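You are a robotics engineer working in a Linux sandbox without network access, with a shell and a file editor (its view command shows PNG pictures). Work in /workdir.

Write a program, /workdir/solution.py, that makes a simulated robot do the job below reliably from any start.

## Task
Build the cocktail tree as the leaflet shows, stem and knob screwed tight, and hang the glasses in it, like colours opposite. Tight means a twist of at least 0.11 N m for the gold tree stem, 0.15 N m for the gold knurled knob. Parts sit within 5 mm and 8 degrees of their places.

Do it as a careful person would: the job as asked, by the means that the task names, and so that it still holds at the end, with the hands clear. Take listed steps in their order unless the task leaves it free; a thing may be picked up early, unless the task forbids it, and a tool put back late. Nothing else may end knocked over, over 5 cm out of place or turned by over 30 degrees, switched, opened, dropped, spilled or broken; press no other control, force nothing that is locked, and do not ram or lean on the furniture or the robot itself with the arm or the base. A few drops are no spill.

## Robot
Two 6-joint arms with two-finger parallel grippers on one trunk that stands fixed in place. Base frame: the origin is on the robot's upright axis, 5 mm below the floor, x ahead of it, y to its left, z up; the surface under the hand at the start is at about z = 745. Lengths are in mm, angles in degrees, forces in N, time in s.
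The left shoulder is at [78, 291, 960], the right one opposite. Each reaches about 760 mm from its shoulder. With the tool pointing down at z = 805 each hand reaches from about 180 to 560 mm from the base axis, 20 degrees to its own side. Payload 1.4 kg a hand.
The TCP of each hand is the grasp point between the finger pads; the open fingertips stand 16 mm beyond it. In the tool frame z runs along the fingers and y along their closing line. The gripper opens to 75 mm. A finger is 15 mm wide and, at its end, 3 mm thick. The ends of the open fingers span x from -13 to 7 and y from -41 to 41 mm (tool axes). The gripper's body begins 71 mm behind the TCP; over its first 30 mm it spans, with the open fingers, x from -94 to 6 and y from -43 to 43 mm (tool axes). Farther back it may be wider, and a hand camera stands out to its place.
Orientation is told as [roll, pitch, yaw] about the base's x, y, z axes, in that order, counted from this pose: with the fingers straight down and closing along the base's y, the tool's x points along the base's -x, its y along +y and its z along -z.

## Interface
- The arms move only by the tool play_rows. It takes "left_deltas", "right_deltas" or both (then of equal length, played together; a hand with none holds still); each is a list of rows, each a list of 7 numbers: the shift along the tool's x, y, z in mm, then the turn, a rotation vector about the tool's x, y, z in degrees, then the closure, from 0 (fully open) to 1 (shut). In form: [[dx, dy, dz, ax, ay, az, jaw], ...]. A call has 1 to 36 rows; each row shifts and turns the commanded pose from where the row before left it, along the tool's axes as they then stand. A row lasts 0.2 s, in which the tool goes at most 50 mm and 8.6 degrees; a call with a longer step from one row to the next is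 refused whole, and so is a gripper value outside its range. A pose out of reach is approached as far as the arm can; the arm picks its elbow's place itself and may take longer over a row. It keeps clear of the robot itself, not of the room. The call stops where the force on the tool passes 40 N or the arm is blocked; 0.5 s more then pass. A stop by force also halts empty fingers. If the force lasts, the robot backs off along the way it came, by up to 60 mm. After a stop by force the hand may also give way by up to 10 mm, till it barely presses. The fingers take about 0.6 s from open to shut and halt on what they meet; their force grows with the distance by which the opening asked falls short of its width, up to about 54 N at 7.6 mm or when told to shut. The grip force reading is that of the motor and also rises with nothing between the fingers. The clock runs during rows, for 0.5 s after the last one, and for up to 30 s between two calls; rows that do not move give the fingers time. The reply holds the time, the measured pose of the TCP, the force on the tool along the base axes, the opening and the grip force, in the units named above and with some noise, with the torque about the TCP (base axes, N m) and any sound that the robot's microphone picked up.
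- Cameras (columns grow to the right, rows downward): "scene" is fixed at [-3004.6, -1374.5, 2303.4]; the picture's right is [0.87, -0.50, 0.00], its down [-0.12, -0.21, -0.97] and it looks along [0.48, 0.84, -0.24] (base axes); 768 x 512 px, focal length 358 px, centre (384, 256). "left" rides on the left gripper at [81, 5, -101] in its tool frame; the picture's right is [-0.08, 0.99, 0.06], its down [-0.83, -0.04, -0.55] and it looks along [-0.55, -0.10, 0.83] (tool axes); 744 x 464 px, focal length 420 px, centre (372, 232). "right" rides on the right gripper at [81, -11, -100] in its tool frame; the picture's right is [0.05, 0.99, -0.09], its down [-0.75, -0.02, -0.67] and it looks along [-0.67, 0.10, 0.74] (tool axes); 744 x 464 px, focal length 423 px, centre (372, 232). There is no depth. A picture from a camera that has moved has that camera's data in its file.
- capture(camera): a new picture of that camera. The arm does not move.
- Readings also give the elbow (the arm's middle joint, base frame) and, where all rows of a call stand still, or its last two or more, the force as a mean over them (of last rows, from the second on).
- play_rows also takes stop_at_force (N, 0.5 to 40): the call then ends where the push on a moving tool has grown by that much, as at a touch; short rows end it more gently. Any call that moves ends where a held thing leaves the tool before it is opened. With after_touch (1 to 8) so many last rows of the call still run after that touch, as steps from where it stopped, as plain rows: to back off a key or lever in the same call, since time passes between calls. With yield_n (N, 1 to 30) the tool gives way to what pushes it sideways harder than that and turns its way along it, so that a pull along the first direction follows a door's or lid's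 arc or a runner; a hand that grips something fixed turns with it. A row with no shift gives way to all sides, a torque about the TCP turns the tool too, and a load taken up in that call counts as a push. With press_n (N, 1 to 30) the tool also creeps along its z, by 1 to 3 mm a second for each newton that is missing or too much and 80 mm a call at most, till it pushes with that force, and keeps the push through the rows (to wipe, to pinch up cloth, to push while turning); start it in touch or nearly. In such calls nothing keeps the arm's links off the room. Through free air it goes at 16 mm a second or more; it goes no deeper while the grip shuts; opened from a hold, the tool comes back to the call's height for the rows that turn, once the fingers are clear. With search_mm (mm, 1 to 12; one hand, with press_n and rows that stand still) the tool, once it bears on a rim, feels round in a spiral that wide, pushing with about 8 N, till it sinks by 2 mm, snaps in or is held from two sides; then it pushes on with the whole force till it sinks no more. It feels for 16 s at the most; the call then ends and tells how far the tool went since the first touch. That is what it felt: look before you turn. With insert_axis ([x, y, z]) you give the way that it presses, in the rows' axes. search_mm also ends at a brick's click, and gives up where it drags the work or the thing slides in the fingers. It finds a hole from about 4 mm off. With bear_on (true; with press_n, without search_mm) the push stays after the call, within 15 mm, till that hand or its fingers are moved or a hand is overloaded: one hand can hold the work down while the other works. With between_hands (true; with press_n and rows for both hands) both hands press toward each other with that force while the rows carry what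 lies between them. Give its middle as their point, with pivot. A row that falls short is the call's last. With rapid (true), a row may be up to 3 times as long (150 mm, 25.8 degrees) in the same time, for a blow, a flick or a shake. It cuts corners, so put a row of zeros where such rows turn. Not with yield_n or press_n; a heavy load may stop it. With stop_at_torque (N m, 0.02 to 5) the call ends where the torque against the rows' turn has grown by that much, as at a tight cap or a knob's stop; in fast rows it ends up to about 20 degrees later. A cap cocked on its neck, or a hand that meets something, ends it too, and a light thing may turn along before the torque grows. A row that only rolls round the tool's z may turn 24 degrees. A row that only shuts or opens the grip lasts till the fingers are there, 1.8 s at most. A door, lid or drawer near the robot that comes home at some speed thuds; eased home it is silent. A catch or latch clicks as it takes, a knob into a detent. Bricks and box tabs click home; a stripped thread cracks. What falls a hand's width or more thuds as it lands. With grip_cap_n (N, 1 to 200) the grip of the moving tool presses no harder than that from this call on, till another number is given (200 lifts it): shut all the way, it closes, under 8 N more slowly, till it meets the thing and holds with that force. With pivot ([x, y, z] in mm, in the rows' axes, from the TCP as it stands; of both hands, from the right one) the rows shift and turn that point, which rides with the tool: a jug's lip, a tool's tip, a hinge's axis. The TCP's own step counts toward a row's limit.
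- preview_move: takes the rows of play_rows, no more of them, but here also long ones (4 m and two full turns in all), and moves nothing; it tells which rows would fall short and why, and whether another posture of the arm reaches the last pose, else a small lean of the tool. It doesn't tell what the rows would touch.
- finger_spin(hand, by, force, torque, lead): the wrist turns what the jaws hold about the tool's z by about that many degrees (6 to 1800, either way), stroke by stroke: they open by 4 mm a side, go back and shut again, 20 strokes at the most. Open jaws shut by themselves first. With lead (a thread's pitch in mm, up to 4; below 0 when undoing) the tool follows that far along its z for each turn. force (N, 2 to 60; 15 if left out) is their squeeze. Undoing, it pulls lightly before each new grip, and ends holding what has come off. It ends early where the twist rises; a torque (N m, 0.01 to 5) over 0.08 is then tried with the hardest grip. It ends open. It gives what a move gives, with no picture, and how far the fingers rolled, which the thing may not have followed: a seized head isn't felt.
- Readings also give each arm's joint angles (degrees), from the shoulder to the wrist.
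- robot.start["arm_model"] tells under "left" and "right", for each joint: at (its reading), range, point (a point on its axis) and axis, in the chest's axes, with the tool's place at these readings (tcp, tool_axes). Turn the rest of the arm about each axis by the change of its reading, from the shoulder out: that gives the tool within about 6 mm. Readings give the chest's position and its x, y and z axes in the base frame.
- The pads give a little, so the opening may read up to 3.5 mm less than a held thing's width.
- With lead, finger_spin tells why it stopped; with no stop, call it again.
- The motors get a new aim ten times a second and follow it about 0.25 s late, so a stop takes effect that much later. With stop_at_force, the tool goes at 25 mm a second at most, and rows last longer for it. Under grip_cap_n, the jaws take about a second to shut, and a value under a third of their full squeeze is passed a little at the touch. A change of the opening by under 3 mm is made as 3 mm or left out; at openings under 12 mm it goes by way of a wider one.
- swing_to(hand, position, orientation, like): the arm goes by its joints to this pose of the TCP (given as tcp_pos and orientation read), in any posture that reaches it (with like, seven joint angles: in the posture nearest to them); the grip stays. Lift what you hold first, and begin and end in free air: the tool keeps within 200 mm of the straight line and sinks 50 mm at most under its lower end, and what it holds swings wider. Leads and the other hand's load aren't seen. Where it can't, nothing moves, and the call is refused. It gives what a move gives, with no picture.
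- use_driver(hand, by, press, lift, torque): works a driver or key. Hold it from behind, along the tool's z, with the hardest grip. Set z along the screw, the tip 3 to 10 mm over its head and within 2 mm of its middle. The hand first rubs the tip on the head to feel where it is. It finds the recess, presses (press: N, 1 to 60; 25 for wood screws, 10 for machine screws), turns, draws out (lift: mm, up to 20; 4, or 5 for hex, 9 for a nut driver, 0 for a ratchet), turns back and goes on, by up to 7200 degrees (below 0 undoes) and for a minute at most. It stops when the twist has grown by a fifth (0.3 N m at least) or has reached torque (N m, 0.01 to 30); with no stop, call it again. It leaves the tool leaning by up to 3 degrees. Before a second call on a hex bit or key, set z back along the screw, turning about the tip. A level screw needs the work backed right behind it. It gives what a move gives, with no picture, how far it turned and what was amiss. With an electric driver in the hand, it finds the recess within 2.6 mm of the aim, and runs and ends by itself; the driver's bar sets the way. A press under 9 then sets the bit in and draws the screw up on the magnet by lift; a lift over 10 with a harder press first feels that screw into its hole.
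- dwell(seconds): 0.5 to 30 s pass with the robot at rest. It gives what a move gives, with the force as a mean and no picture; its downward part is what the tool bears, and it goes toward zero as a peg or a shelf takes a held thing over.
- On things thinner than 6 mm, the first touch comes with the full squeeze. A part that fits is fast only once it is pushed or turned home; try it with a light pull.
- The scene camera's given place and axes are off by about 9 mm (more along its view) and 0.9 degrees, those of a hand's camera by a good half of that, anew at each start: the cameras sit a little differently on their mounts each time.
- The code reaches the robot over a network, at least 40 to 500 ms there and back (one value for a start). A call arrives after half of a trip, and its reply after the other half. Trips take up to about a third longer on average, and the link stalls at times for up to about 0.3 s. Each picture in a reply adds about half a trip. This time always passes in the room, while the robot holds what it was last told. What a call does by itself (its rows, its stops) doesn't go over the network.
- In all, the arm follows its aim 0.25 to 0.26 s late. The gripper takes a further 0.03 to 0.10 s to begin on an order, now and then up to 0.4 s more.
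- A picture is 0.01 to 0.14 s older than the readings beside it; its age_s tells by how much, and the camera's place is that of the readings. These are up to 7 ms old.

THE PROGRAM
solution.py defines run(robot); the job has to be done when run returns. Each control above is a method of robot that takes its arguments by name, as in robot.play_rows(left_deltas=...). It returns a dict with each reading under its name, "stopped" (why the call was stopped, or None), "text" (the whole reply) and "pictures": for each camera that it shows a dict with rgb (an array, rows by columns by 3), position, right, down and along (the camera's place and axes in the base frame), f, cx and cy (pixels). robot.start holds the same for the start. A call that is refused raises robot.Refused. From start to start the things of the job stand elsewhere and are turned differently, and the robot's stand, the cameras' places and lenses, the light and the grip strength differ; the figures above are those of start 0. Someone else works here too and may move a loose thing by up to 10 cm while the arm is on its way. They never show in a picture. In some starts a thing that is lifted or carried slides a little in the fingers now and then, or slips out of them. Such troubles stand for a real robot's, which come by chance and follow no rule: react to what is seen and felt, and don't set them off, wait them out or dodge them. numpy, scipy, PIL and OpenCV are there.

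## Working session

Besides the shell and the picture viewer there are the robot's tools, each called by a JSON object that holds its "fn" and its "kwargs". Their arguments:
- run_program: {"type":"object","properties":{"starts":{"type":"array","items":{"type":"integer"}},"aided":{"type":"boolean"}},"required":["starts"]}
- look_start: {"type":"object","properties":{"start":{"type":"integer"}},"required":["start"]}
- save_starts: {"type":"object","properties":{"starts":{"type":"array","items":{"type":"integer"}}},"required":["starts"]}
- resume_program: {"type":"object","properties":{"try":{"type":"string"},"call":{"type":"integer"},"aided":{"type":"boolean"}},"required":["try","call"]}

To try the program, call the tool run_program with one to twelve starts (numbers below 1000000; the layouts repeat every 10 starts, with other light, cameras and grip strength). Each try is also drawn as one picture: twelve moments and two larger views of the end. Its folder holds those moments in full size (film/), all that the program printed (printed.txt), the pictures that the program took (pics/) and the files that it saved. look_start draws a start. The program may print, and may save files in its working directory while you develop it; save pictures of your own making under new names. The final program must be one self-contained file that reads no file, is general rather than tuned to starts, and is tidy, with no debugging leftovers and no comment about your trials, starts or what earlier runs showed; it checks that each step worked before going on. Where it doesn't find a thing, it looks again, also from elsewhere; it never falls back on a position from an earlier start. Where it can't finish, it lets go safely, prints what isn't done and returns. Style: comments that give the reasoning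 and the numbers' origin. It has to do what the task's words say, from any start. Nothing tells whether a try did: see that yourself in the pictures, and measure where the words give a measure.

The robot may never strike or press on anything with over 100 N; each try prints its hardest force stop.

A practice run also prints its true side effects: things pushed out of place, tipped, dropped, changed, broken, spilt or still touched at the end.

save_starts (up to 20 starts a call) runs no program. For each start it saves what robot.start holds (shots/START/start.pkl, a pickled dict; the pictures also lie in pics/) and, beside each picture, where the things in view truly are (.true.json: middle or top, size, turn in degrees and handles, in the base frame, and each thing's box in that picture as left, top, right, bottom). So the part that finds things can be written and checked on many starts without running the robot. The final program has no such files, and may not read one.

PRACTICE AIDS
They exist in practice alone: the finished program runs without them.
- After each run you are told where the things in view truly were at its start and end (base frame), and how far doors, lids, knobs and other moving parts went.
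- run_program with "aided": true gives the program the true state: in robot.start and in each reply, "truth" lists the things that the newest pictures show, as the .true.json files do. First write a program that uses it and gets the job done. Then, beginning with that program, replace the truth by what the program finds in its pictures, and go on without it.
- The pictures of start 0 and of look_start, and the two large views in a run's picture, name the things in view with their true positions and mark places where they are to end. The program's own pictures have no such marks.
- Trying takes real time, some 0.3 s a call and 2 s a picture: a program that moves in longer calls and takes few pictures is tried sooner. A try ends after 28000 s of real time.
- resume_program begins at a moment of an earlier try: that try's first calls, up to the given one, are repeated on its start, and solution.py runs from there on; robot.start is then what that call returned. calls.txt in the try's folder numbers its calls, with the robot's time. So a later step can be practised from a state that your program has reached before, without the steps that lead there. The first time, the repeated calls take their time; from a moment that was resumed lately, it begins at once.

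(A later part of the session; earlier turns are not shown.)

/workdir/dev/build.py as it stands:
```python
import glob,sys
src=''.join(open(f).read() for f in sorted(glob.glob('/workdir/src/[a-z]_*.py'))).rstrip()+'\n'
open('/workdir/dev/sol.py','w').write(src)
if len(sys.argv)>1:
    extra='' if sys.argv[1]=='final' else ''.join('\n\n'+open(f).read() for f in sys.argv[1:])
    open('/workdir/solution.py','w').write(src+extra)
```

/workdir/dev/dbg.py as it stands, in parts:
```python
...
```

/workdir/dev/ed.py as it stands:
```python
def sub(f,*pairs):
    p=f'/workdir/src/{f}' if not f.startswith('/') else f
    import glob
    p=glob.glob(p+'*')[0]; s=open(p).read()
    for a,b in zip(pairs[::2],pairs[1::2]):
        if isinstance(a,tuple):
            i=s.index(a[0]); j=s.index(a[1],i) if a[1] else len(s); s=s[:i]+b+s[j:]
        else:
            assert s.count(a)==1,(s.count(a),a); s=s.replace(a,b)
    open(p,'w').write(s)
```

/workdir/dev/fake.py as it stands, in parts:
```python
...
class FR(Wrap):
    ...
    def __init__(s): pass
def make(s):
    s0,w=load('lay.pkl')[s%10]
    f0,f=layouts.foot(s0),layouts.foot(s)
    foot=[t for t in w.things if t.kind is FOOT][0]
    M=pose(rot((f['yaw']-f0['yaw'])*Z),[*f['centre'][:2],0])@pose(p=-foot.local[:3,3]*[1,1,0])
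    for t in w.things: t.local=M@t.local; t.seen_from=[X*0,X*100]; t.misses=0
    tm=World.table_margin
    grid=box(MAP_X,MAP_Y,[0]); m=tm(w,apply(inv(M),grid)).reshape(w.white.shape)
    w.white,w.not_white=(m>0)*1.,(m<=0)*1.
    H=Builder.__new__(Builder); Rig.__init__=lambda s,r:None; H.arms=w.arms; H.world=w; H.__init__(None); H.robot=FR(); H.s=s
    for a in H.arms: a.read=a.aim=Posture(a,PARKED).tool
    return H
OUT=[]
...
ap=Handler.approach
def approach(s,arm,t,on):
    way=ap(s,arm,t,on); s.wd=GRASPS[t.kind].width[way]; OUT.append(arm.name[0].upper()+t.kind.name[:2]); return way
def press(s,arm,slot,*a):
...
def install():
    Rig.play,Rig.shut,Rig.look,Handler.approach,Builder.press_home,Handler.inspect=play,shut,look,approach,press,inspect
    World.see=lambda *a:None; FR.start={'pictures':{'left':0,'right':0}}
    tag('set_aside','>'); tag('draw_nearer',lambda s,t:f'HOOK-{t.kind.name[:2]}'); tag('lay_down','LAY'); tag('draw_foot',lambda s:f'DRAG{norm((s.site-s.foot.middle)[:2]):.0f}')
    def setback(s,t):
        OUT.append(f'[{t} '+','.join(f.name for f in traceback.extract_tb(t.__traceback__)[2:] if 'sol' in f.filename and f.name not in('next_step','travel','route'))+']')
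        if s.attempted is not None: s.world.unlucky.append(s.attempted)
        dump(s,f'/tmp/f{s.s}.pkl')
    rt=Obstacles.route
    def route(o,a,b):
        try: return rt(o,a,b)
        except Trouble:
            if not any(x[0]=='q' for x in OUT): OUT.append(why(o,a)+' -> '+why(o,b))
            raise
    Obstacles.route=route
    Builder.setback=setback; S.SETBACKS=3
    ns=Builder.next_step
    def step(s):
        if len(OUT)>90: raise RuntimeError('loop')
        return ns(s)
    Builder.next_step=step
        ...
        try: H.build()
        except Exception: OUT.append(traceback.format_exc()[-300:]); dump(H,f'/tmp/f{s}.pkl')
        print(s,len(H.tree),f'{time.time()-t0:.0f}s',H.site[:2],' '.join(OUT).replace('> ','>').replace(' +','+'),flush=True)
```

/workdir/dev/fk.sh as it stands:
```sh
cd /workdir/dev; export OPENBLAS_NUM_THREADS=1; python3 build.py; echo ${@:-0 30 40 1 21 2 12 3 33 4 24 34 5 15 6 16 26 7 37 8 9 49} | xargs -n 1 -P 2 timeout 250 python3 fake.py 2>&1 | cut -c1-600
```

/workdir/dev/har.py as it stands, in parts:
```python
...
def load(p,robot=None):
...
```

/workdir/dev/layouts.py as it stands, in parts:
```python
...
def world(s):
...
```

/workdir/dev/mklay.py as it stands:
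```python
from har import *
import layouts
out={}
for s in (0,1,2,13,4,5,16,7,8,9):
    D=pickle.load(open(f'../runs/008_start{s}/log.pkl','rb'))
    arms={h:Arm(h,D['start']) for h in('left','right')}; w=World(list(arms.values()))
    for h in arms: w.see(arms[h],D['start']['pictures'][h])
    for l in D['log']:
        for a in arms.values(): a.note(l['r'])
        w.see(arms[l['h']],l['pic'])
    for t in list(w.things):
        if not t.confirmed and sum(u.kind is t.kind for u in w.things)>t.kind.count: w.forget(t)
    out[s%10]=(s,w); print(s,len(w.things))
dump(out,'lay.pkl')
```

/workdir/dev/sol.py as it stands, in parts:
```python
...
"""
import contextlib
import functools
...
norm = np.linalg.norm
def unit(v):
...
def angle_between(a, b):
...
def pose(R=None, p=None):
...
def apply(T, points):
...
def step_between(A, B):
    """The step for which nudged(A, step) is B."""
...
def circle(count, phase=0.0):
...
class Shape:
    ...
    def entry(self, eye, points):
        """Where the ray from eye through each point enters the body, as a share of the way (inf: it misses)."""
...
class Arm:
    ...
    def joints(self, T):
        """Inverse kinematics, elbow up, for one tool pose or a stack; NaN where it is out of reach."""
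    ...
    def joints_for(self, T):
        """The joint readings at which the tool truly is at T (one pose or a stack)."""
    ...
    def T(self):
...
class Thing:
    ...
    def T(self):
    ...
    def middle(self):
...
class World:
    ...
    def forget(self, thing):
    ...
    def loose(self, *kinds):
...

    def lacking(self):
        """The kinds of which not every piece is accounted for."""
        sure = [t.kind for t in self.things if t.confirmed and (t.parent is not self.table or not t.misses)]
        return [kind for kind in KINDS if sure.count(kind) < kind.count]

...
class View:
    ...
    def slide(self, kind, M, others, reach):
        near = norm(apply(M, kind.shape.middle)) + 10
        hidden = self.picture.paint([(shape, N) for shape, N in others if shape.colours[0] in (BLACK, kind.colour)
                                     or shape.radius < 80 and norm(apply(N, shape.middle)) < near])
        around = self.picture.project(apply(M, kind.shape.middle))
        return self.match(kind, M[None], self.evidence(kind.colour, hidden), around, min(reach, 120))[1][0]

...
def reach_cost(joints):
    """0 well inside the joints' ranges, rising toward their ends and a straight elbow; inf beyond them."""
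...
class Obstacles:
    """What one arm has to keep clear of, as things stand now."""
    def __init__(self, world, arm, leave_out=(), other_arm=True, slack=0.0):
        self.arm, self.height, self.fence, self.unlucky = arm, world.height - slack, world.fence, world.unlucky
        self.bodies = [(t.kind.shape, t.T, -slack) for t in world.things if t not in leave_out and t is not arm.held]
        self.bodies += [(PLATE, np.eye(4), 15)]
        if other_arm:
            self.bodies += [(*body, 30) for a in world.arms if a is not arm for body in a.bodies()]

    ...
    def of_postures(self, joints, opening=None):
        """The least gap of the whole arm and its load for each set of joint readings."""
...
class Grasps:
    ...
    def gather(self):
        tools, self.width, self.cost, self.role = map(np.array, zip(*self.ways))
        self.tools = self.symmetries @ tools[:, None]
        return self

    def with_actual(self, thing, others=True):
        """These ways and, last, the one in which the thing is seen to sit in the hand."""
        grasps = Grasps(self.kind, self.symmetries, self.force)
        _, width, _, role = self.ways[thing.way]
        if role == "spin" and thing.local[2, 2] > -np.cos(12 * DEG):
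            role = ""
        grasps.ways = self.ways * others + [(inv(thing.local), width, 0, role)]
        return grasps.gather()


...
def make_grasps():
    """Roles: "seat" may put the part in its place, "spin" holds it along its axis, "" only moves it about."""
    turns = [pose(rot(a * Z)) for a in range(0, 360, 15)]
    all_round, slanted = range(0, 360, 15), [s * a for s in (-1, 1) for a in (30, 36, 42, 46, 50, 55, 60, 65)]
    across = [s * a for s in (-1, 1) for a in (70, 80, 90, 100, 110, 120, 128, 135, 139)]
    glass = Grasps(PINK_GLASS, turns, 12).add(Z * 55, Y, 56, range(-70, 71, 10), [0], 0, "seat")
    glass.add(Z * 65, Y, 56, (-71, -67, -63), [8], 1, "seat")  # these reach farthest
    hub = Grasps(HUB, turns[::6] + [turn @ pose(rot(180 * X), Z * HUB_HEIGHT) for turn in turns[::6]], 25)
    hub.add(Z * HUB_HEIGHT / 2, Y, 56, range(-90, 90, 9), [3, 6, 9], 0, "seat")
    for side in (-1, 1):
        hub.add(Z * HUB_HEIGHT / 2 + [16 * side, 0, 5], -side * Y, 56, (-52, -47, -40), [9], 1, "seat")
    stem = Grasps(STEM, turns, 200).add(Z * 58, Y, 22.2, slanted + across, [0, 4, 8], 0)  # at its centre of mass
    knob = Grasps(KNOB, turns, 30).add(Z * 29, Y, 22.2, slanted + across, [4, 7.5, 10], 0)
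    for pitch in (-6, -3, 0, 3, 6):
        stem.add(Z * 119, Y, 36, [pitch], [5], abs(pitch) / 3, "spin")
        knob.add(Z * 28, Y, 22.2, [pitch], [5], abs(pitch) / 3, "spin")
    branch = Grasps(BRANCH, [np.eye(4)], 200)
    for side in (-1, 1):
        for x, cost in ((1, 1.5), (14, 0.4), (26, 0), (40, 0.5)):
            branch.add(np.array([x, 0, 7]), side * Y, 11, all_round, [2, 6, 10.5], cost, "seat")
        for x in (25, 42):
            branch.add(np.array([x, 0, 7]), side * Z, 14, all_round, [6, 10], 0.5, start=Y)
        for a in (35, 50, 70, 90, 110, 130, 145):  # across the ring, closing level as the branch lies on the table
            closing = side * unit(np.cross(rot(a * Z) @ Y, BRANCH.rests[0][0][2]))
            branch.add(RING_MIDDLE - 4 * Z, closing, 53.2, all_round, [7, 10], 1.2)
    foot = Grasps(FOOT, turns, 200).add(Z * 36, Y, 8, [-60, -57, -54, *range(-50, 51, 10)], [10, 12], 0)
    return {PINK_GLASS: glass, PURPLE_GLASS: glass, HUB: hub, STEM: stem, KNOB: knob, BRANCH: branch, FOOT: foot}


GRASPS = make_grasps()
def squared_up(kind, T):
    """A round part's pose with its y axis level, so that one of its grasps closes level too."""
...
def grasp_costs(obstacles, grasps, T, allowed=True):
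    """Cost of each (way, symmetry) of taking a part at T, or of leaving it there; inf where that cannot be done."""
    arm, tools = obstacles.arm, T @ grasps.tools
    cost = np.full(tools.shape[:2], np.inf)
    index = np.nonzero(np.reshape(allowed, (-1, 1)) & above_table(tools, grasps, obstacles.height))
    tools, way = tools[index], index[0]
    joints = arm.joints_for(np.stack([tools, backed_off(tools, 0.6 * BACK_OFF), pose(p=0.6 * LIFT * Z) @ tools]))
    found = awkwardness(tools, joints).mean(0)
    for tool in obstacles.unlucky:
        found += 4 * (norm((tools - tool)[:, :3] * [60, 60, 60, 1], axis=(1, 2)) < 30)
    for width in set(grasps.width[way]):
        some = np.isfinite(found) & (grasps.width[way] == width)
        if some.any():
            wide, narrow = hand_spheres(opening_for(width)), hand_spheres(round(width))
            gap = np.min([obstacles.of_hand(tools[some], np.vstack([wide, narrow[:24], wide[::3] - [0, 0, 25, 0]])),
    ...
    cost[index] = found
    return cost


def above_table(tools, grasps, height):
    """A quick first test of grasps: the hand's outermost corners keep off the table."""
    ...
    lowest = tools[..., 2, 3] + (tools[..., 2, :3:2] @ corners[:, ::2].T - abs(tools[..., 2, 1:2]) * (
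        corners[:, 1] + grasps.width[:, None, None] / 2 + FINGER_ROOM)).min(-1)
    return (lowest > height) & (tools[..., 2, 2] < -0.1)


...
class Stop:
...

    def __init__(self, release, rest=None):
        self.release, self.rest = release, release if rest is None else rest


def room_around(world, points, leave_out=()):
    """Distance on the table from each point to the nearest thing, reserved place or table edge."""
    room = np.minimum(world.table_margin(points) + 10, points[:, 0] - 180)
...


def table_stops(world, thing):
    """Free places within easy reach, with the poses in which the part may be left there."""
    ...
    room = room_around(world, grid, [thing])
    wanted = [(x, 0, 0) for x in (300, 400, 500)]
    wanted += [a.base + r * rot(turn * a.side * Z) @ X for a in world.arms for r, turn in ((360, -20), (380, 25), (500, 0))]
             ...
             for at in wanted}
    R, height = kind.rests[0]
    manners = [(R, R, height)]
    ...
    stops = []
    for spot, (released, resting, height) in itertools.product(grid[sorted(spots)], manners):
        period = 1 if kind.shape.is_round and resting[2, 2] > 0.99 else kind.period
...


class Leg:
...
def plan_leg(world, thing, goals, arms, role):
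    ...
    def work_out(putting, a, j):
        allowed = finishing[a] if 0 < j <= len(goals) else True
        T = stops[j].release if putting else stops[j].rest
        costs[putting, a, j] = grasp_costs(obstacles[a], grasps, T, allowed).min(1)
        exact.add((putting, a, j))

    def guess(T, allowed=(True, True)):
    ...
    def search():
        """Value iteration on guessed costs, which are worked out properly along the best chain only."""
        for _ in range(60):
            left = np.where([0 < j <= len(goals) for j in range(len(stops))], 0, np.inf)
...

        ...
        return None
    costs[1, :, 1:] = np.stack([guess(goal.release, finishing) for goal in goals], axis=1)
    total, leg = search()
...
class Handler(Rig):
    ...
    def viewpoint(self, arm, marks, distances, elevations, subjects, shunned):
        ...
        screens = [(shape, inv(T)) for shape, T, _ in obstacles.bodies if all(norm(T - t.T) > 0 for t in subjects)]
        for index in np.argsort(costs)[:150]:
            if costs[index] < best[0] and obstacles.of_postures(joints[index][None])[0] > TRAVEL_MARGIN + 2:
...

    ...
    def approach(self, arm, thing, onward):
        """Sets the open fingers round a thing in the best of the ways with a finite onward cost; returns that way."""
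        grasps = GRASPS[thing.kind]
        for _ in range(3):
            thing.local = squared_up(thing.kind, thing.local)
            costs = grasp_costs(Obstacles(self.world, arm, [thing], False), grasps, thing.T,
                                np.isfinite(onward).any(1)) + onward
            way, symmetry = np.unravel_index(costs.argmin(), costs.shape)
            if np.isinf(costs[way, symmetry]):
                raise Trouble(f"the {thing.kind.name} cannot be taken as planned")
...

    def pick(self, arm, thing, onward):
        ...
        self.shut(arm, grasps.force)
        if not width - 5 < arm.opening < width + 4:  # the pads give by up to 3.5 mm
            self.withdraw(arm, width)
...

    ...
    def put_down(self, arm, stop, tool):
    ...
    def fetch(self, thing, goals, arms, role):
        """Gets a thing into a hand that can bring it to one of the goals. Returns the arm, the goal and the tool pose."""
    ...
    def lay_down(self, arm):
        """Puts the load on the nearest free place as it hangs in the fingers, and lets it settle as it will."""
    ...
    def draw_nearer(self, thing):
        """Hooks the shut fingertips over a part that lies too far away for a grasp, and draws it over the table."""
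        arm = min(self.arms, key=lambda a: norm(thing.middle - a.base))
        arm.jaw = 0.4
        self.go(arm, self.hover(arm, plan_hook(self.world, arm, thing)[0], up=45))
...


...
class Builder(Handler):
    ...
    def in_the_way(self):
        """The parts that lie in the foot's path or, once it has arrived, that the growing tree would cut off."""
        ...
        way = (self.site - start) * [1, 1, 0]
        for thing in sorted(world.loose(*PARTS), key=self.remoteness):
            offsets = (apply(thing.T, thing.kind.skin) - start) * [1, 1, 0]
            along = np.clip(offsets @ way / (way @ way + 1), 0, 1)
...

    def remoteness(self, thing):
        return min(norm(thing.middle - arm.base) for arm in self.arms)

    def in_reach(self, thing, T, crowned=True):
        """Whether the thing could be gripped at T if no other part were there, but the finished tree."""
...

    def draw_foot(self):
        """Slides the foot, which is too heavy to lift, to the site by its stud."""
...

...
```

```bash
cd /workdir/dev; export OPENBLAS_NUM_THREADS=1; rm /tmp/f*.pkl; sed -i 's/S.SETBACKS=3/S.SETBACKS=2/' fake.py; bash fk.sh | cut -c1-300; ls /tmp/f*.pkl
```

```text
0 11 11s [420. 160.] >Lhu DRAG123 Lfo >Lbr >Lkn Rst Lst Lst+ Lhu+ Lkn Lkn Lkn+ Lbr+ Lbr Lbr+ Lbr+ Lbr Lbr+ Lpu+ Rpi+ Rpi+ Rpu (blind)+
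30 11 13s [420. 175.] >Lbr >Lhu DRAG163 Lfo >Lkn >Lkn >Lbr >HOOK-br Rst Lst Lst+ Lhu+ Lkn Lkn+ Lbr+ Lbr+ Lbr+ Lbr Lbr+ Lpu+ Rpi+ Rpi+ Rpu+
40 11 11s [390. 115.] >Lhu DRAG104 Lfo >Lbr >Lkn Rst Lst Lst+ Lhu+ Lkn Lkn+ Lbr+ Lbr Lbr+ Lbr Lbr+ Lbr Lbr+ Rpu+ Rpi+ Rpi+ Rpu (blind)+
21 0 5s [ 460. -200.] >Rpi >Rst DRAG315 Rfo >Rkn >Rpu >HOOK-br [the branch is out of reach draw_nearer,plan_hook] >HOOK-br [the branch is out of reach draw_nearer,plan_hook]
2 0 2s [370.  70.] DRAG138 Rfo >HOOK-br [the branch is out of reach draw_nearer,plan_hook] >HOOK-br [the branch is out of reach draw_nearer,plan_hook]
12 0 8s [ 380. -500.] >Rst >Rkn DRAG200 Rfo >Rpu >Rpu >Rhu >HOOK-br >>Rpu >>Rkn >>Rhu >>Rhu >Rbr >HOOK-br [the branch is out of reach draw_nearer,plan_hook] >HOOK-br [the branch is out of reach draw_nearer,plan_hook]
1 6 32s [ 440. -215.] >Rst DRAG172 Rfo >Rkn >Rpu Lst Rst+ Rhu+ Lkn Lkn Rkn+ Lbr Rbr+ Lbr Rbr+ Lbr Rbr+ >Rpi >Lpi >Lpi >Lpi >Lpi >Lpi >Lpi >Lpi >Lpi >Lpi >Lpi >Lpi >Lpi >Lpi >Lpi >Lpi >Lpi >Lpi >Lpi >Lpi >Lpi >Lpi >Lpi >Lpi >Lpi >Lpi >Lpi >Lpi >Lpi >Lpi >Lpi >Lpi >Lpi y: H.build()
         ~~~~~~~^^
  File "/workdir/dev/sol.py", line 2165, in build
    if not self.next_step():
           ~~~~~~~~~~~~~~^^
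  File "/workdir/dev/fake.py", line 64, in step
    if len(OUT)>90: raise RuntimeError('loop')
                    ^^^^^^^^^^^^^^^^^^^^^^^^^^
RuntimeError: loop

3 11 9s [ 420. -170.] >Rst DRAG136 Rfo Rst Rst Rst+ Rhu+ Rkn Rkn+ Rbr Rbr+ Rbr+ Rbr+ Lbr+ Rpu+ Rpi+ Rpi+ Rpu+
4 0 3s [430. 220.] DRAG83 Lfo >Lkn >Lkn >HOOK-br [the branch is out of reach draw_nearer,plan_hook] >HOOK-br [the branch is out of reach draw_nearer,plan_hook]
24 0 3s [340.  40.] DRAG110 Lfo >Rkn >HOOK-br [the branch is out of reach draw_nearer,plan_hook] >HOOK-br [the branch is out of reach draw_nearer,plan_hook]
34 0 2s [460. 160.] >Lkn >HOOK-br [the branch is out of reach draw_nearer,plan_hook] >HOOK-br [the branch is out of reach draw_nearer,plan_hook]
33 0 22s [430. 175.] >Lbr >Lbr >Rst DRAG321 Lfo >>>Lbr >>>Lbr >>>Lbr >>>Lbr >>>Lbr >>>Lbr >>>Lbr >>>Lbr >>>Lbr >>>Lbr >>>Lbr >>>Lbr >>>Lbr >>>Lbr >>>Lbr >>>Lbr >>>Lbr >>>Lbr >>>Lbr >>>Lbr >>>Lbr y: H.build()
         ~~~~~~~^^
  File "/workdir/dev/sol.py", line 2165, in build
    if not self.next_step():
           ~~~~~~~~~~~~~~^^
  File "/workdir/dev/fake.py", line 64, in step
    if len(OUT)>90: raise RuntimeError('loop')
                    ^^^^^^^^^^^^^^^^^^^^^^^^^^
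RuntimeError: loop

5 11 18s [420. 175.] DRAG130 Lfo >Lbr >HOOK-hu >HOOK-br >HOOK-br >Lbr >HOOK-kn >HOOK-kn >Lkn Rst Lst Lst Lst+ >Rpi >Rpi >Rpu Rhu+ Lkn Rkn Lkn+ Lbr+ Lbr+ Lbr Lbr+ Lbr Lbr+ Rpi+ Rpu Lpu+ Rpu (blind)+ Rpi (blind)+
15 11 12s [350. -50.] DRAG46 Lfo >Rkn >HOOK-br Rst Rst Rst (blind)+ Rhu+ Rkn Rkn Rkn+ Lbr+ Lbr Lbr+ Lbr+ Lbr+ Rpu+ Rpi+ Rpi+ Rpu+
6 11 8s [450. 265.] Lst Lst+ Lhu+ Lkn Lkn+ Lbr Lbr+ Lbr Lbr+ Lbr+ Lbr+ Lpu+ Lpi+ Lpi+ Lpu+
16 11 8s [450. 205.] DRAG78 Lfo Lst Lst+ Lhu+ Lkn Lkn+ Lbr Lbr+ Lbr Lbr+ Lbr+ Lbr+ Lpu+ Rpi+ Rpi+ Lpu+
7 0 4s [440. 205.] >Lbr >Lhu DRAG305 Lfo >Lbr >HOOK-br >HOOK-br [the branch is out of reach draw_nearer,plan_hook] >HOOK-br [the branch is out of reach draw_nearer,plan_hook]
37 11 11s [370.  40.] >Lhu DRAG168 Rfo >Lkn >Lkn Rst Lst Lst+ Rhu+ Lkn Lkn+ Rbr+ Lbr+ Lbr Lbr+ Lbr Lbr+ Lpu+ Rpi+ Rpu+ Rpi (blind)+
26 11 18s [ 400. -125.] >Rst DRAG127 Rfo >Rhu >HOOK-kn >Rkn Lst Rst+ Rhu+ Lkn Lkn Rkn+ Rbr+ Lbr Rbr+ Lbr Rbr+ Lbr+ Rpu+ Rpi+ Rpi+ Rpu+
9 0 27s [380.  85.] >Lbr DRAG174 Lfo >Lkn >Lhu >Rpi >Rpu >Rpi >Rpi >Rpi >Rpi >Rpi >Rpi >Rpi >Rpi >Rpi >Rpi >Rpi >Rpi >Rpi >Rpi >Rpi >Rpi >Rpi >Rpi >Rpi >Rpi >Rpi >Rpi >Rpi >Rpi >Rpi >Rpi >Rpi >Rpi >Rpi >Rpi >Rpi >Rpi >Rpi >Rpi >Rpi >Rpi >Rpi >Rpi >Rpi >Rpi y: H.build()
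         ~~~~~~~^^
  File "/workdir/dev/sol.py", line 2165, in build
    if not self.next_step():
           ~~~~~~~~~~~~~~^^
  File "/workdir/dev/fake.py", line 64, in step
    if len(OUT)>90: raise RuntimeError('loop')
                    ^^^^^^^^^^^^^^^^^^^^^^^^^^
RuntimeError: loop

8 0 28s [400. 115.] >Lbr DRAG86 Lfo >>Lbr >>Rpi >Lkn >Lbr >Rhu >Rpi >Rpu >Rpu >Rpu >Rpu >Rpu >Rpu >Rpu >Rpu >Rpu >Rpu >Rpu >Rpu >Rpu >Rpu >Rpu >Rpu >Rpu >Rpu >Rpu >Rpu >Rpu >Rpu >Rpu >Rpu >Rpu >Rpu >Rpu >Rpu >Rpu >Rpu >Rpu >Rpu >Rpu >Rpu >Rpu >Rpu >Rpu y: H.build()
         ~~~~~~~^^
  File "/workdir/dev/sol.py", line 2165, in build
    if not self.next_step():
           ~~~~~~~~~~~~~~^^
  File "/workdir/dev/fake.py", line 64, in step
    if len(OUT)>90: raise RuntimeError('loop')
                    ^^^^^^^^^^^^^^^^^^^^^^^^^^
RuntimeError: loop

49 11 12s [ 430. -155.] >Rbr DRAG169 Rfo >Rhu >Rkn >Lkn >HOOK-br Rst Rst+ Rhu+ Lkn Lkn Rkn+ Rbr+ Lbr Rbr+ Lbr Rbr+ Lbr Rbr+ Rpi+ Rpu+ Rpu+ Rpi+
/tmp/f1.pkl
/tmp/f12.pkl
/tmp/f2.pkl
/tmp/f21.pkl
/tmp/f24.pkl
/tmp/f33.pkl
/tmp/f34.pkl
/tmp/f4.pkl
/tmp/f7.pkl
/tmp/f8.pkl
/tmp/f9.pkl
```

```bash
cd /workdir/dev; export OPENBLAS_NUM_THREADS=1; python3 top.py /tmp/f{1,2,21,34,33,7,8,9}.pkl 2>&1 | tail -1
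```

```text
(no output)
```

View /tmp/m.png

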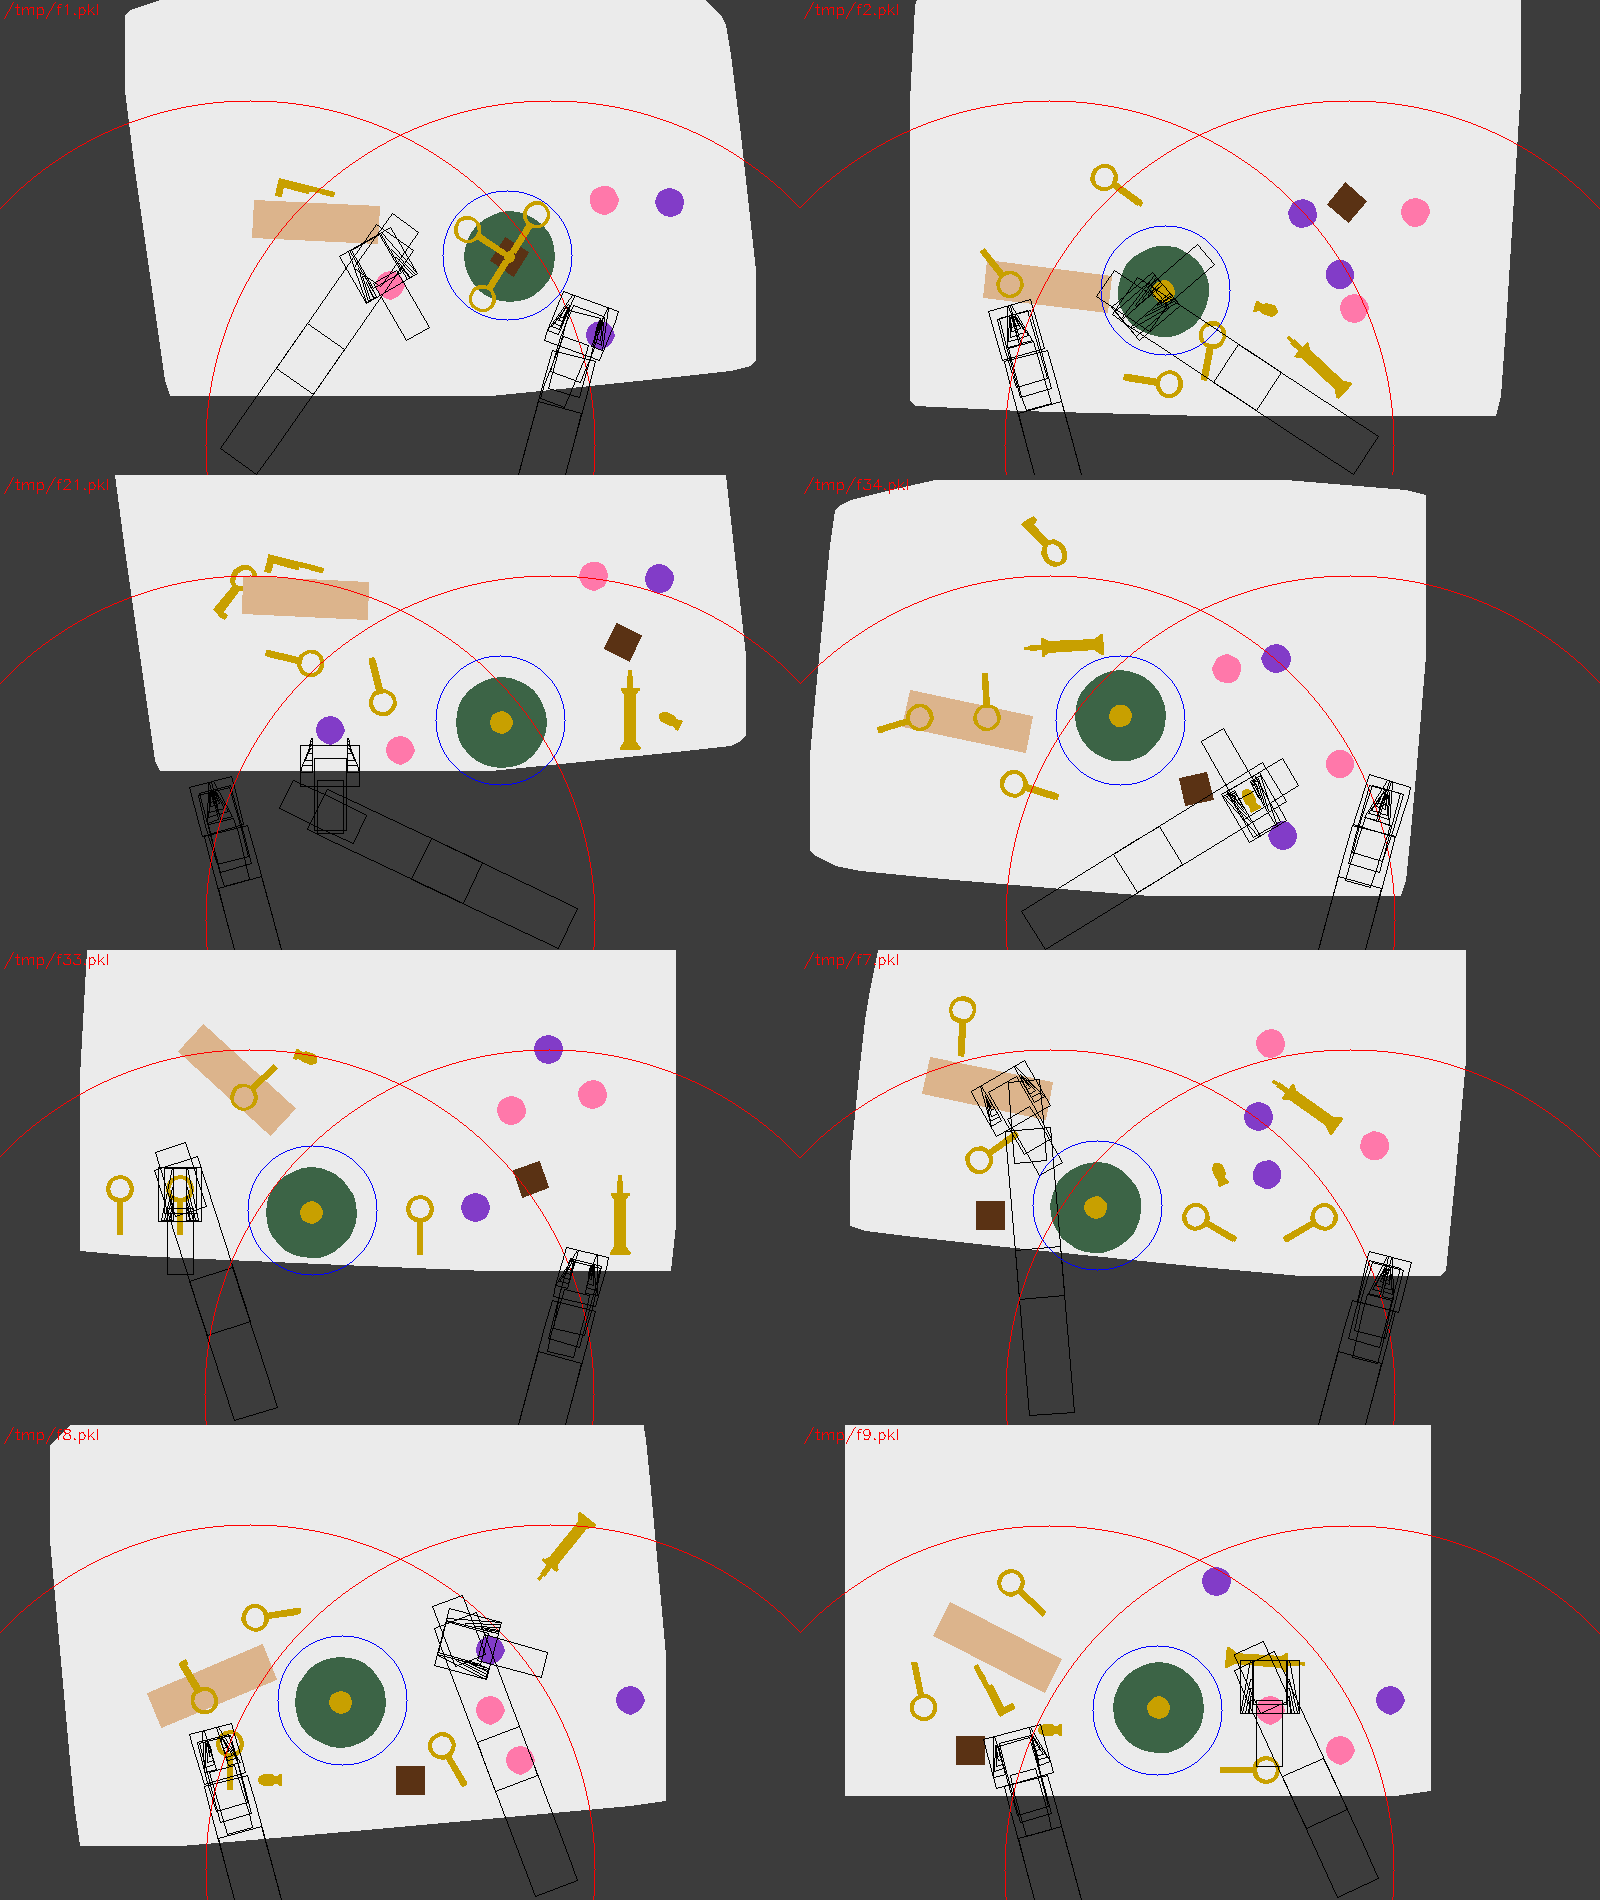

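```bash
cd /workdir/dev; export OPENBLAS_NUM_THREADS=1; python3 - <<'E'
from ed import sub
sub('/workdir/dev/mklay.py',"if not t.confirmed and sum(u.kind is t.kind for u in w.things)>t.kind.count: w.forget(t)","if min(norm(p-t.middle[:2]) for n,p,*_ in layouts.world(s))>40: w.forget(t)")
E
python3 mklay.py | tr '\n' ' '
cat > t1.py <<'E'
from har import *
g=GRASPS[BRANCH]
print([(round(angle_between(w[0][:3,1],X))) for w in g.ways if w[1]>50].count(37), len(g.ways))
for s,kind,near in ((2,BRANCH,(185,90)),(1,BRANCH,(575,190)),(21,BRANCH,(770,210)),(9,PURPLE_GLASS,(640,-30)),(8,BRANCH,(570,260)),(33,KNOB,(730,190)),(33,BRANCH,(680,280))):
    H=load(f'/tmp/f{s}.pkl'); w=H.world; t=min(w.loose(kind),key=lambda t:norm(t.middle[:2]-near))
    print(s,t.middle,[x.kind.name for x in H.in_the_way()],H.in_reach(t,t.T,False))
    for a in H.arms:
        gr=GRASPS[kind]; T=squared_up(kind,t.T); tools=T@gr.tools; ok=above_table(tools,gr,w.height); rc=np.isfinite(reach_cost(a.joints_for(tools[ok])))
        c=grasp_costs(Obstacles(w,a,[t],False),gr,T); print('  ',ok.sum(),rc.sum(),np.isfinite(c).sum(),c.min())
E
python3 t1.py
```

```text
0 13 1 13 2 13 13 13 4 13 5 13 16 13 7 14 8 13 9 13 57 1035
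2 [186.7  93.9 741.4] ['branch', 'branch'] False
   238 155 0 inf
   238 90 0 inf
1 [562.2 190.2 758.6] [] True
   74 16 4 1.0909965528984018
   74 2 0 inf
21 [760.2 211.2 758.6] ['branch'] False
   74 0 0 inf
   74 0 0 inf
9 [637.6 -32.3 770.8] [] True
   336 22 17 0.4395593533692175
   336 36 25 0.28699474371364697
8 [569.4 257.6 738.8] [] True
   230 128 100 0.1222246247138351
   230 1 0 inf
33 [734.8 188.1 747. ] ['branch', 'knob'] False
   47 0 0 inf
   47 0 0 inf
33 [676.5 290.5 757.2] ['branch', 'knob'] True
   289 17 1 1.7122399355703415
   289 0 0 inf
```

```bash
cd /workdir/dev; export OPENBLAS_NUM_THREADS=1; python3 - <<'E'
from ed import sub
sub('/workdir/dev/fake.py',"    f0,f=layouts","""    for t in list(w.things):
        if not t.confirmed and sum(u.kind is t.kind for u in w.things)>t.kind.count: w.forget(t)
    f0,f=layouts""","traceback.format_exc()[-300:]","traceback.format_exc()[-300:] if len(OUT)<90 else 'LOOP'","way=ap(s,arm,t,on); s.wd","way=ap(s,arm,t,on); sk=min(norm(step_between(t.T@x,arm.T)[3:]) for x in GRASPS[t.kind].tools[way])>9; s.wd","t.kind.name[:2]); return way","t.kind.name[:2]+'~'*int(sk)); return way")
sub('h_plan',
'''        self.tools = self.symmetries @ tools[:, None]
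        return self
''','''        self.tools = self.symmetries @ tools[:, None]
        return self

    @functools.cached_property
    def askew(self):
        """The same ways with the hand turned by up to 28 degrees; the closing fingers turn the part square."""
        grasps, turns = copy.copy(self), np.vstack([circle(8) * 14, circle(12) * 28])[:8 if self.kind is HUB else None]
        skews = np.array([pose(p=8 * Z) @ pose(rot([a, 0, b])) @ pose(p=-8 * Z) for a, b, _ in turns])
        tools = self.tools[:, ::12] if self.kind.shape.is_round else self.tools  # those that close level
        grasps.tools, grasps.width = (tools[:, :, None] @ skews).reshape(len(tools), -1, 4, 4), self.width + 10
        return grasps
''',
'''def above_table(''','''def taking(obstacles, kind, T, allowed=True):
    """The grasps by which a part at T is taken, and their costs: square ones if any will do."""
    grasps = GRASPS[kind]
    costs = grasp_costs(obstacles, grasps, T, allowed)
    stands = kind.shape.is_round and T[2, 2] > 0.9
    if costs.min() > 6 and not stands:
        askew = grasp_costs(obstacles, grasps.askew, T, allowed) + 4
        if askew.min() < costs.min():
            return grasps.askew, askew
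    return grasps, costs


def above_table(''',
"        corners[:, 1] + grasps.width[:, None, None] / 2 + FINGER_ROOM)).min(-1)","        corners[:, 1] + np.minimum(grasps.width / 2 + FINGER_ROOM, 37.5)[:, None, None])).min(-1)",
'''            branch.add(np.array([x, 0, 7]), side * Y, 11, all_round, [2, 6, 10.5], cost, "seat")
''','''            branch.add(np.array([x, 0, 7]), side * Y, 11, all_round, [2, 6, 10.5], cost, "seat")
            branch.add(np.array([x, 0, 8]), side * Y, 11, [-side * 14 - a for a in (50, 53, 56)], [10.5], cost, "seat")
''',
"53.2, all_round, [7, 10], 1.2)","53.2, range(0, 360, 10), [9], 1.2)",
('''    def __init__(self, release, rest=None):''','def room_around'),'''    def __init__(self, release, rest=None):
        self.release, self.rest = release, release if rest is None else rest
        self.cost, self.suits = 0.0, lambda rest: True


''',
('''    wanted = [(x, 0, 0)''','''    R, height = kind.rests[0]'''),'''    for other in world.loose(*PARTS):  # a hand that reaches far lies low, and needs the table free before the part
        base = world.nearest_arm(other.middle).base
        if other is not thing and norm((other.middle - base)[:2]) > 620:
            room = np.minimum(room, norm((grid - other.middle - 120 * unit(base - other.middle))[:, :2], axis=1) - 30)
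    far = np.min([norm((grid - arm.base)[:, :2], axis=1) for arm in world.arms], axis=0)
    merit, spots = np.where((room > 40) & (far < 640), np.minimum(room, 100) - abs(far - 380) / 5, -np.inf), []
    while len(spots) < 16 and np.isfinite(merit.max()):
        spots.append(grid[merit.argmax()])
        merit[norm(grid - spots[-1], axis=1) < 110] = -np.inf
''',
"grid[sorted(spots)]","spots",
('''        T = stops[j].release if putting''','''        exact.add((putting'''),'''        if j == 0:
            costs[0, a, 0] = taking(obstacles[a], thing.kind, stops[0].rest)[1].min(1)
        else:
            T = stops[j].release if putting else stops[j].rest
            allowed = allowed & stops[j].suits(stops[j].rest)
            costs[putting, a, j] = grasp_costs(obstacles[a], grasps, T, allowed).min(1) + stops[j].cost
''',
"np.stack([guess(goal.release, finishing) for goal in goals], axis=1)","np.stack([np.add(guess(goal.release, finishing), goal.cost) for goal in goals], axis=1)",
"for _ in range(60):","for _ in range(150):")
sub('f_world','''    def lacking(self):''','''    def nearest_arm(self, point):
        return min(self.arms, key=lambda arm: norm(point - arm.base))

    def remoteness(self, thing):
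        return norm(thing.middle - self.nearest_arm(thing.middle).base)

    def lacking(self):''')
sub('i_handling',
('''        grasps = GRASPS[thing.kind]
        for _ in range(3):''','''            way, symmetry'''),'''        for _ in range(3):
            thing.local = squared_up(thing.kind, thing.local)
            obstacles = Obstacles(self.world, arm, [thing], other_arm=False)
            grasps, costs = taking(obstacles, thing.kind, thing.T, np.isfinite(onward).any(1))
            costs = costs + onward
''',
"        arm = min(self.arms, key=lambda a: norm(thing.middle - a.base))\n","        arm = self.world.nearest_arm(thing.middle)\n",
('''        for index in np.argsort(costs)[:150]:''','''                hidden = '''),'''        order = np.argsort(costs)[:np.isfinite(costs).sum()]
        for batch in np.array_split(order, len(order) // 30 + 1):
            batch = batch[costs[batch] < best[0]]
            for index in batch[obstacles.of_postures(joints[batch], 75) > TRAVEL_MARGIN + 2] if len(batch) else ():
''',
"if not width - 5 < arm.opening < width + 4:","if not width - 5 < arm.opening < width + 5:")
sub('j_build',
('    def remoteness(','    def draw_foot('),'''    def best_grasp(self, thing, T, crowned):
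        """(cost, arm, tool) for the thing at T if no other loose part were there, but perhaps the finished tree."""
        best = (np.inf,)
        for arm in self.arms:
            obstacles = Obstacles(self.world, arm, self.world.loose(*PARTS) + [thing], other_arm=False)
            obstacles.bodies += [(CROWN, pose(p=self.site), 5)] * crowned
            grasps, costs = taking(obstacles, thing.kind, squared_up(thing.kind, T))
            tool = squared_up(thing.kind, T) @ grasps.tools[np.unravel_index(costs.argmin(), costs.shape)]
            best = min(best, (costs.min(), arm, tool), key=lambda entry: entry[0])
        return best

    def in_reach(self, thing, T):
        return self.best_grasp(thing, T, True)[0] < 4

    def set_aside(self, thing):
        def places():
            stops = table_stops(self.world, thing)
            for stop in stops:  # a part that is left the wrong way up will have to be moved once more
                stop.cost, stop.suits = 0.9 * MOVE_COST * (stop.rest[2, 2] < 0.9), functools.partial(self.in_reach, thing)
            return [stop for stop in stops if norm(apply(stop.rest, thing.kind.shape.middle) - origin) > 40]

        origin = thing.middle
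        arm, stop, tool = self.fetch(thing, places, self.arms, "")
        self.put_down(arm, stop, tool)

    def make_way(self, thing, asking=()):
        """Helps a part for which no chain of picks and puts is found."""
        if thing.parent in self.arms:
            return self.lay_down(thing.parent)
        cost, *grasp = self.best_grasp(thing, thing.T, False)
        if np.isfinite(cost):
            arm, tool = grasp
            for other in self.world.loose(*PARTS):
                alone = Obstacles(self.world, arm, other_arm=False, slack=100)
                alone.bodies = [(other.kind.shape, other.T, 0)]
                if other not in (thing, *asking) and alone.of_postures(arm.joints_for(tool)[None], 60)[0] < 8:
                    try:
                        return self.set_aside(other)
                    except NoWay:
                        return self.make_way(other, (thing, *asking))
        return self.draw_nearer(thing)

''',"key=self.remoteness):\n            offsets","key=world.remoteness):\n            offsets","key=self.remoteness)\n        if slot","key=world.remoteness)\n        if slot")
sub('a_base','import contextlib','import copy')
sub('g_motion',"[(PLATE, np.eye(4), 15)]","[(PLATE, np.eye(4), 8)]")
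E
rm /tmp/f*.pkl; bash fk.sh | cut -c1-260 | sed 's/ draw_nearer,plan_hook//g'
```

```text
0 0 0s [430. 160.] >^^^^^^^^
  File "/workdir/dev/sol.py", line 1525, in work_out
    costs[0, a, 0] = taking(obstacles[a], thing.kind, stops[0].rest)[1].min(1)
                     ^^^^^^
NameError: cannot access free variable 'taking' where it is not associated with a value in enclosing scope. Did you mean: 'thing'?

30 0 0s [430. 175.] >^^^^^^^^
  File "/workdir/dev/sol.py", line 1525, in work_out
    costs[0, a, 0] = taking(obstacles[a], thing.kind, stops[0].rest)[1].min(1)
                     ^^^^^^
NameError: cannot access free variable 'taking' where it is not associated with a value in enclosing scope. Did you mean: 'thing'?

40 0 0s [400. 115.] >^^^^^^^^
  File "/workdir/dev/sol.py", line 1525, in work_out
    costs[0, a, 0] = taking(obstacles[a], thing.kind, stops[0].rest)[1].min(1)
                     ^^^^^^
NameError: cannot access free variable 'taking' where it is not associated with a value in enclosing scope. Did you mean: 'thing'?

1 0 0s [ 440. -215.] >^^^^^^^^
  File "/workdir/dev/sol.py", line 1525, in work_out
    costs[0, a, 0] = taking(obstacles[a], thing.kind, stops[0].rest)[1].min(1)
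                     ^^^^^^
NameError: cannot access free variable 'taking' where it is not associated with a value in enclosing scope. Did you mean: 'thing'?

21 0 0s [ 460. -200.] >^^^^^^^^
  File "/workdir/dev/sol.py", line 1525, in work_out
    costs[0, a, 0] = taking(obstacles[a], thing.kind, stops[0].rest)[1].min(1)
                     ^^^^^^
NameError: cannot access free variable 'taking' where it is not associated with a value in enclosing scope. Did you mean: 'thing'?

12 0 0s [ 430. -425.] >^^^^^^^^
  File "/workdir/dev/sol.py", line 1525, in work_out
    costs[0, a, 0] = taking(obstacles[a], thing.kind, stops[0].rest)[1].min(1)
                     ^^^^^^
NameError: cannot access free variable 'taking' where it is not associated with a value in enclosing scope. Did you mean: 'thing'?

2 0 1s [370.  70.] DRAG138 Rfo >^^^^^^^^
  File "/workdir/dev/sol.py", line 1525, in work_out
    costs[0, a, 0] = taking(obstacles[a], thing.kind, stops[0].rest)[1].min(1)
                     ^^^^^^
NameError: cannot access free variable 'taking' where it is not associated with a value in enclosing scope. Did you mean: 'thing'?

3 0 0s [ 420. -170.] >^^^^^^^^
  File "/workdir/dev/sol.py", line 1525, in work_out
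    costs[0, a, 0] = taking(obstacles[a], thing.kind, stops[0].rest)[1].min(1)
                     ^^^^^^
NameError: cannot access free variable 'taking' where it is not associated with a value in enclosing scope. Did you mean: 'thing'?

33 0 0s [430. 190.] >^^^^^^^^
  File "/workdir/dev/sol.py", line 1525, in work_out
    costs[0, a, 0] = taking(obstacles[a], thing.kind, stops[0].rest)[1].min(1)
                     ^^^^^^
NameError: cannot access free variable 'taking' where it is not associated with a value in enclosing scope. Did you mean: 'thing'?

4 0 1s [430. 220.] DRAG83 Lfo >^^^^^^^^
  File "/workdir/dev/sol.py", line 1525, in work_out
    costs[0, a, 0] = taking(obstacles[a], thing.kind, stops[0].rest)[1].min(1)
                     ^^^^^^
NameError: cannot access free variable 'taking' where it is not associated with a value in enclosing scope. Did you mean: 'thing'?

24 0 1s [340.  40.] DRAG110 Lfo >^^^^^^^^
  File "/workdir/dev/sol.py", line 1525, in work_out
    costs[0, a, 0] = taking(obstacles[a], thing.kind, stops[0].rest)[1].min(1)
                     ^^^^^^
NameError: cannot access free variable 'taking' where it is not associated with a value in enclosing scope. Did you mean: 'thing'?

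34 0 0s [460. 160.] >^^^^^^^^
  File "/workdir/dev/sol.py", line 1525, in work_out
    costs[0, a, 0] = taking(obstacles[a], thing.kind, stops[0].rest)[1].min(1)
                     ^^^^^^
NameError: cannot access free variable 'taking' where it is not associated with a value in enclosing scope. Did you mean: 'thing'?

5 0 1s [420. 175.] DRAG130 Lfo >^^^^^^^^
  File "/workdir/dev/sol.py", line 1525, in work_out
    costs[0, a, 0] = taking(obstacles[a], thing.kind, stops[0].rest)[1].min(1)
                     ^^^^^^
NameError: cannot access free variable 'taking' where it is not associated with a value in enclosing scope. Did you mean: 'thing'?

15 0 1s [350. -50.] DRAG46 Lfo ^^^^^^^^
  File "/workdir/dev/sol.py", line 1525, in work_out
    costs[0, a, 0] = taking(obstacles[a], thing.kind, stops[0].rest)[1].min(1)
                     ^^^^^^
NameError: cannot access free variable 'taking' where it is not associated with a value in enclosing scope. Did you mean: 'thing'?

6 0 0s [450. 265.] ^^^^^^^^
  File "/workdir/dev/sol.py", line 1525, in work_out
    costs[0, a, 0] = taking(obstacles[a], thing.kind, stops[0].rest)[1].min(1)
                     ^^^^^^
NameError: cannot access free variable 'taking' where it is not associated with a value in enclosing scope. Did you mean: 'thing'?

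26 0 0s [ 410. -125.] >^^^^^^^^
  File "/workdir/dev/sol.py", line 1525, in work_out
    costs[0, a, 0] = taking(obstacles[a], thing.kind, stops[0].rest)[1].min(1)
                     ^^^^^^
NameError: cannot access free variable 'taking' where it is not associated with a value in enclosing scope. Did you mean: 'thing'?

16 0 1s [450. 205.] DRAG78 Lfo ^^^^^^^^
  File "/workdir/dev/sol.py", line 1525, in work_out
    costs[0, a, 0] = taking(obstacles[a], thing.kind, stops[0].rest)[1].min(1)
                     ^^^^^^
NameError: cannot access free variable 'taking' where it is not associated with a value in enclosing scope. Did you mean: 'thing'?

7 0 0s [440. 205.] >^^^^^^^^
  File "/workdir/dev/sol.py", line 1525, in work_out
    costs[0, a, 0] = taking(obstacles[a], thing.kind, stops[0].rest)[1].min(1)
                     ^^^^^^
NameError: cannot access free variable 'taking' where it is not associated with a value in enclosing scope. Did you mean: 'thing'?

37 0 0s [380.  40.] >^^^^^^^^
  File "/workdir/dev/sol.py", line 1525, in work_out
    costs[0, a, 0] = taking(obstacles[a], thing.kind, stops[0].rest)[1].min(1)
                     ^^^^^^
NameError: cannot access free variable 'taking' where it is not associated with a value in enclosing scope. Did you mean: 'thing'?

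8 0 0s [410. 130.] >^^^^^^^^
  File "/workdir/dev/sol.py", line 1525, in work_out
    costs[0, a, 0] = taking(obstacles[a], thing.kind, stops[0].rest)[1].min(1)
                     ^^^^^^
NameError: cannot access free variable 'taking' where it is not associated with a value in enclosing scope. Did you mean: 'thing'?

9 0 0s [390.  85.] >^^^^^^^^
  File "/workdir/dev/sol.py", line 1525, in work_out
    costs[0, a, 0] = taking(obstacles[a], thing.kind, stops[0].rest)[1].min(1)
                     ^^^^^^
NameError: cannot access free variable 'taking' where it is not associated with a value in enclosing scope. Did you mean: 'thing'?

49 0 0s [ 450. -155.] >^^^^^^^^
  File "/workdir/dev/sol.py", line 1525, in work_out
    costs[0, a, 0] = taking(obstacles[a], thing.kind, stops[0].rest)[1].min(1)
                     ^^^^^^
NameError: cannot access free variable 'taking' where it is not associated with a value in enclosing scope. Did you mean: 'thing'?
```

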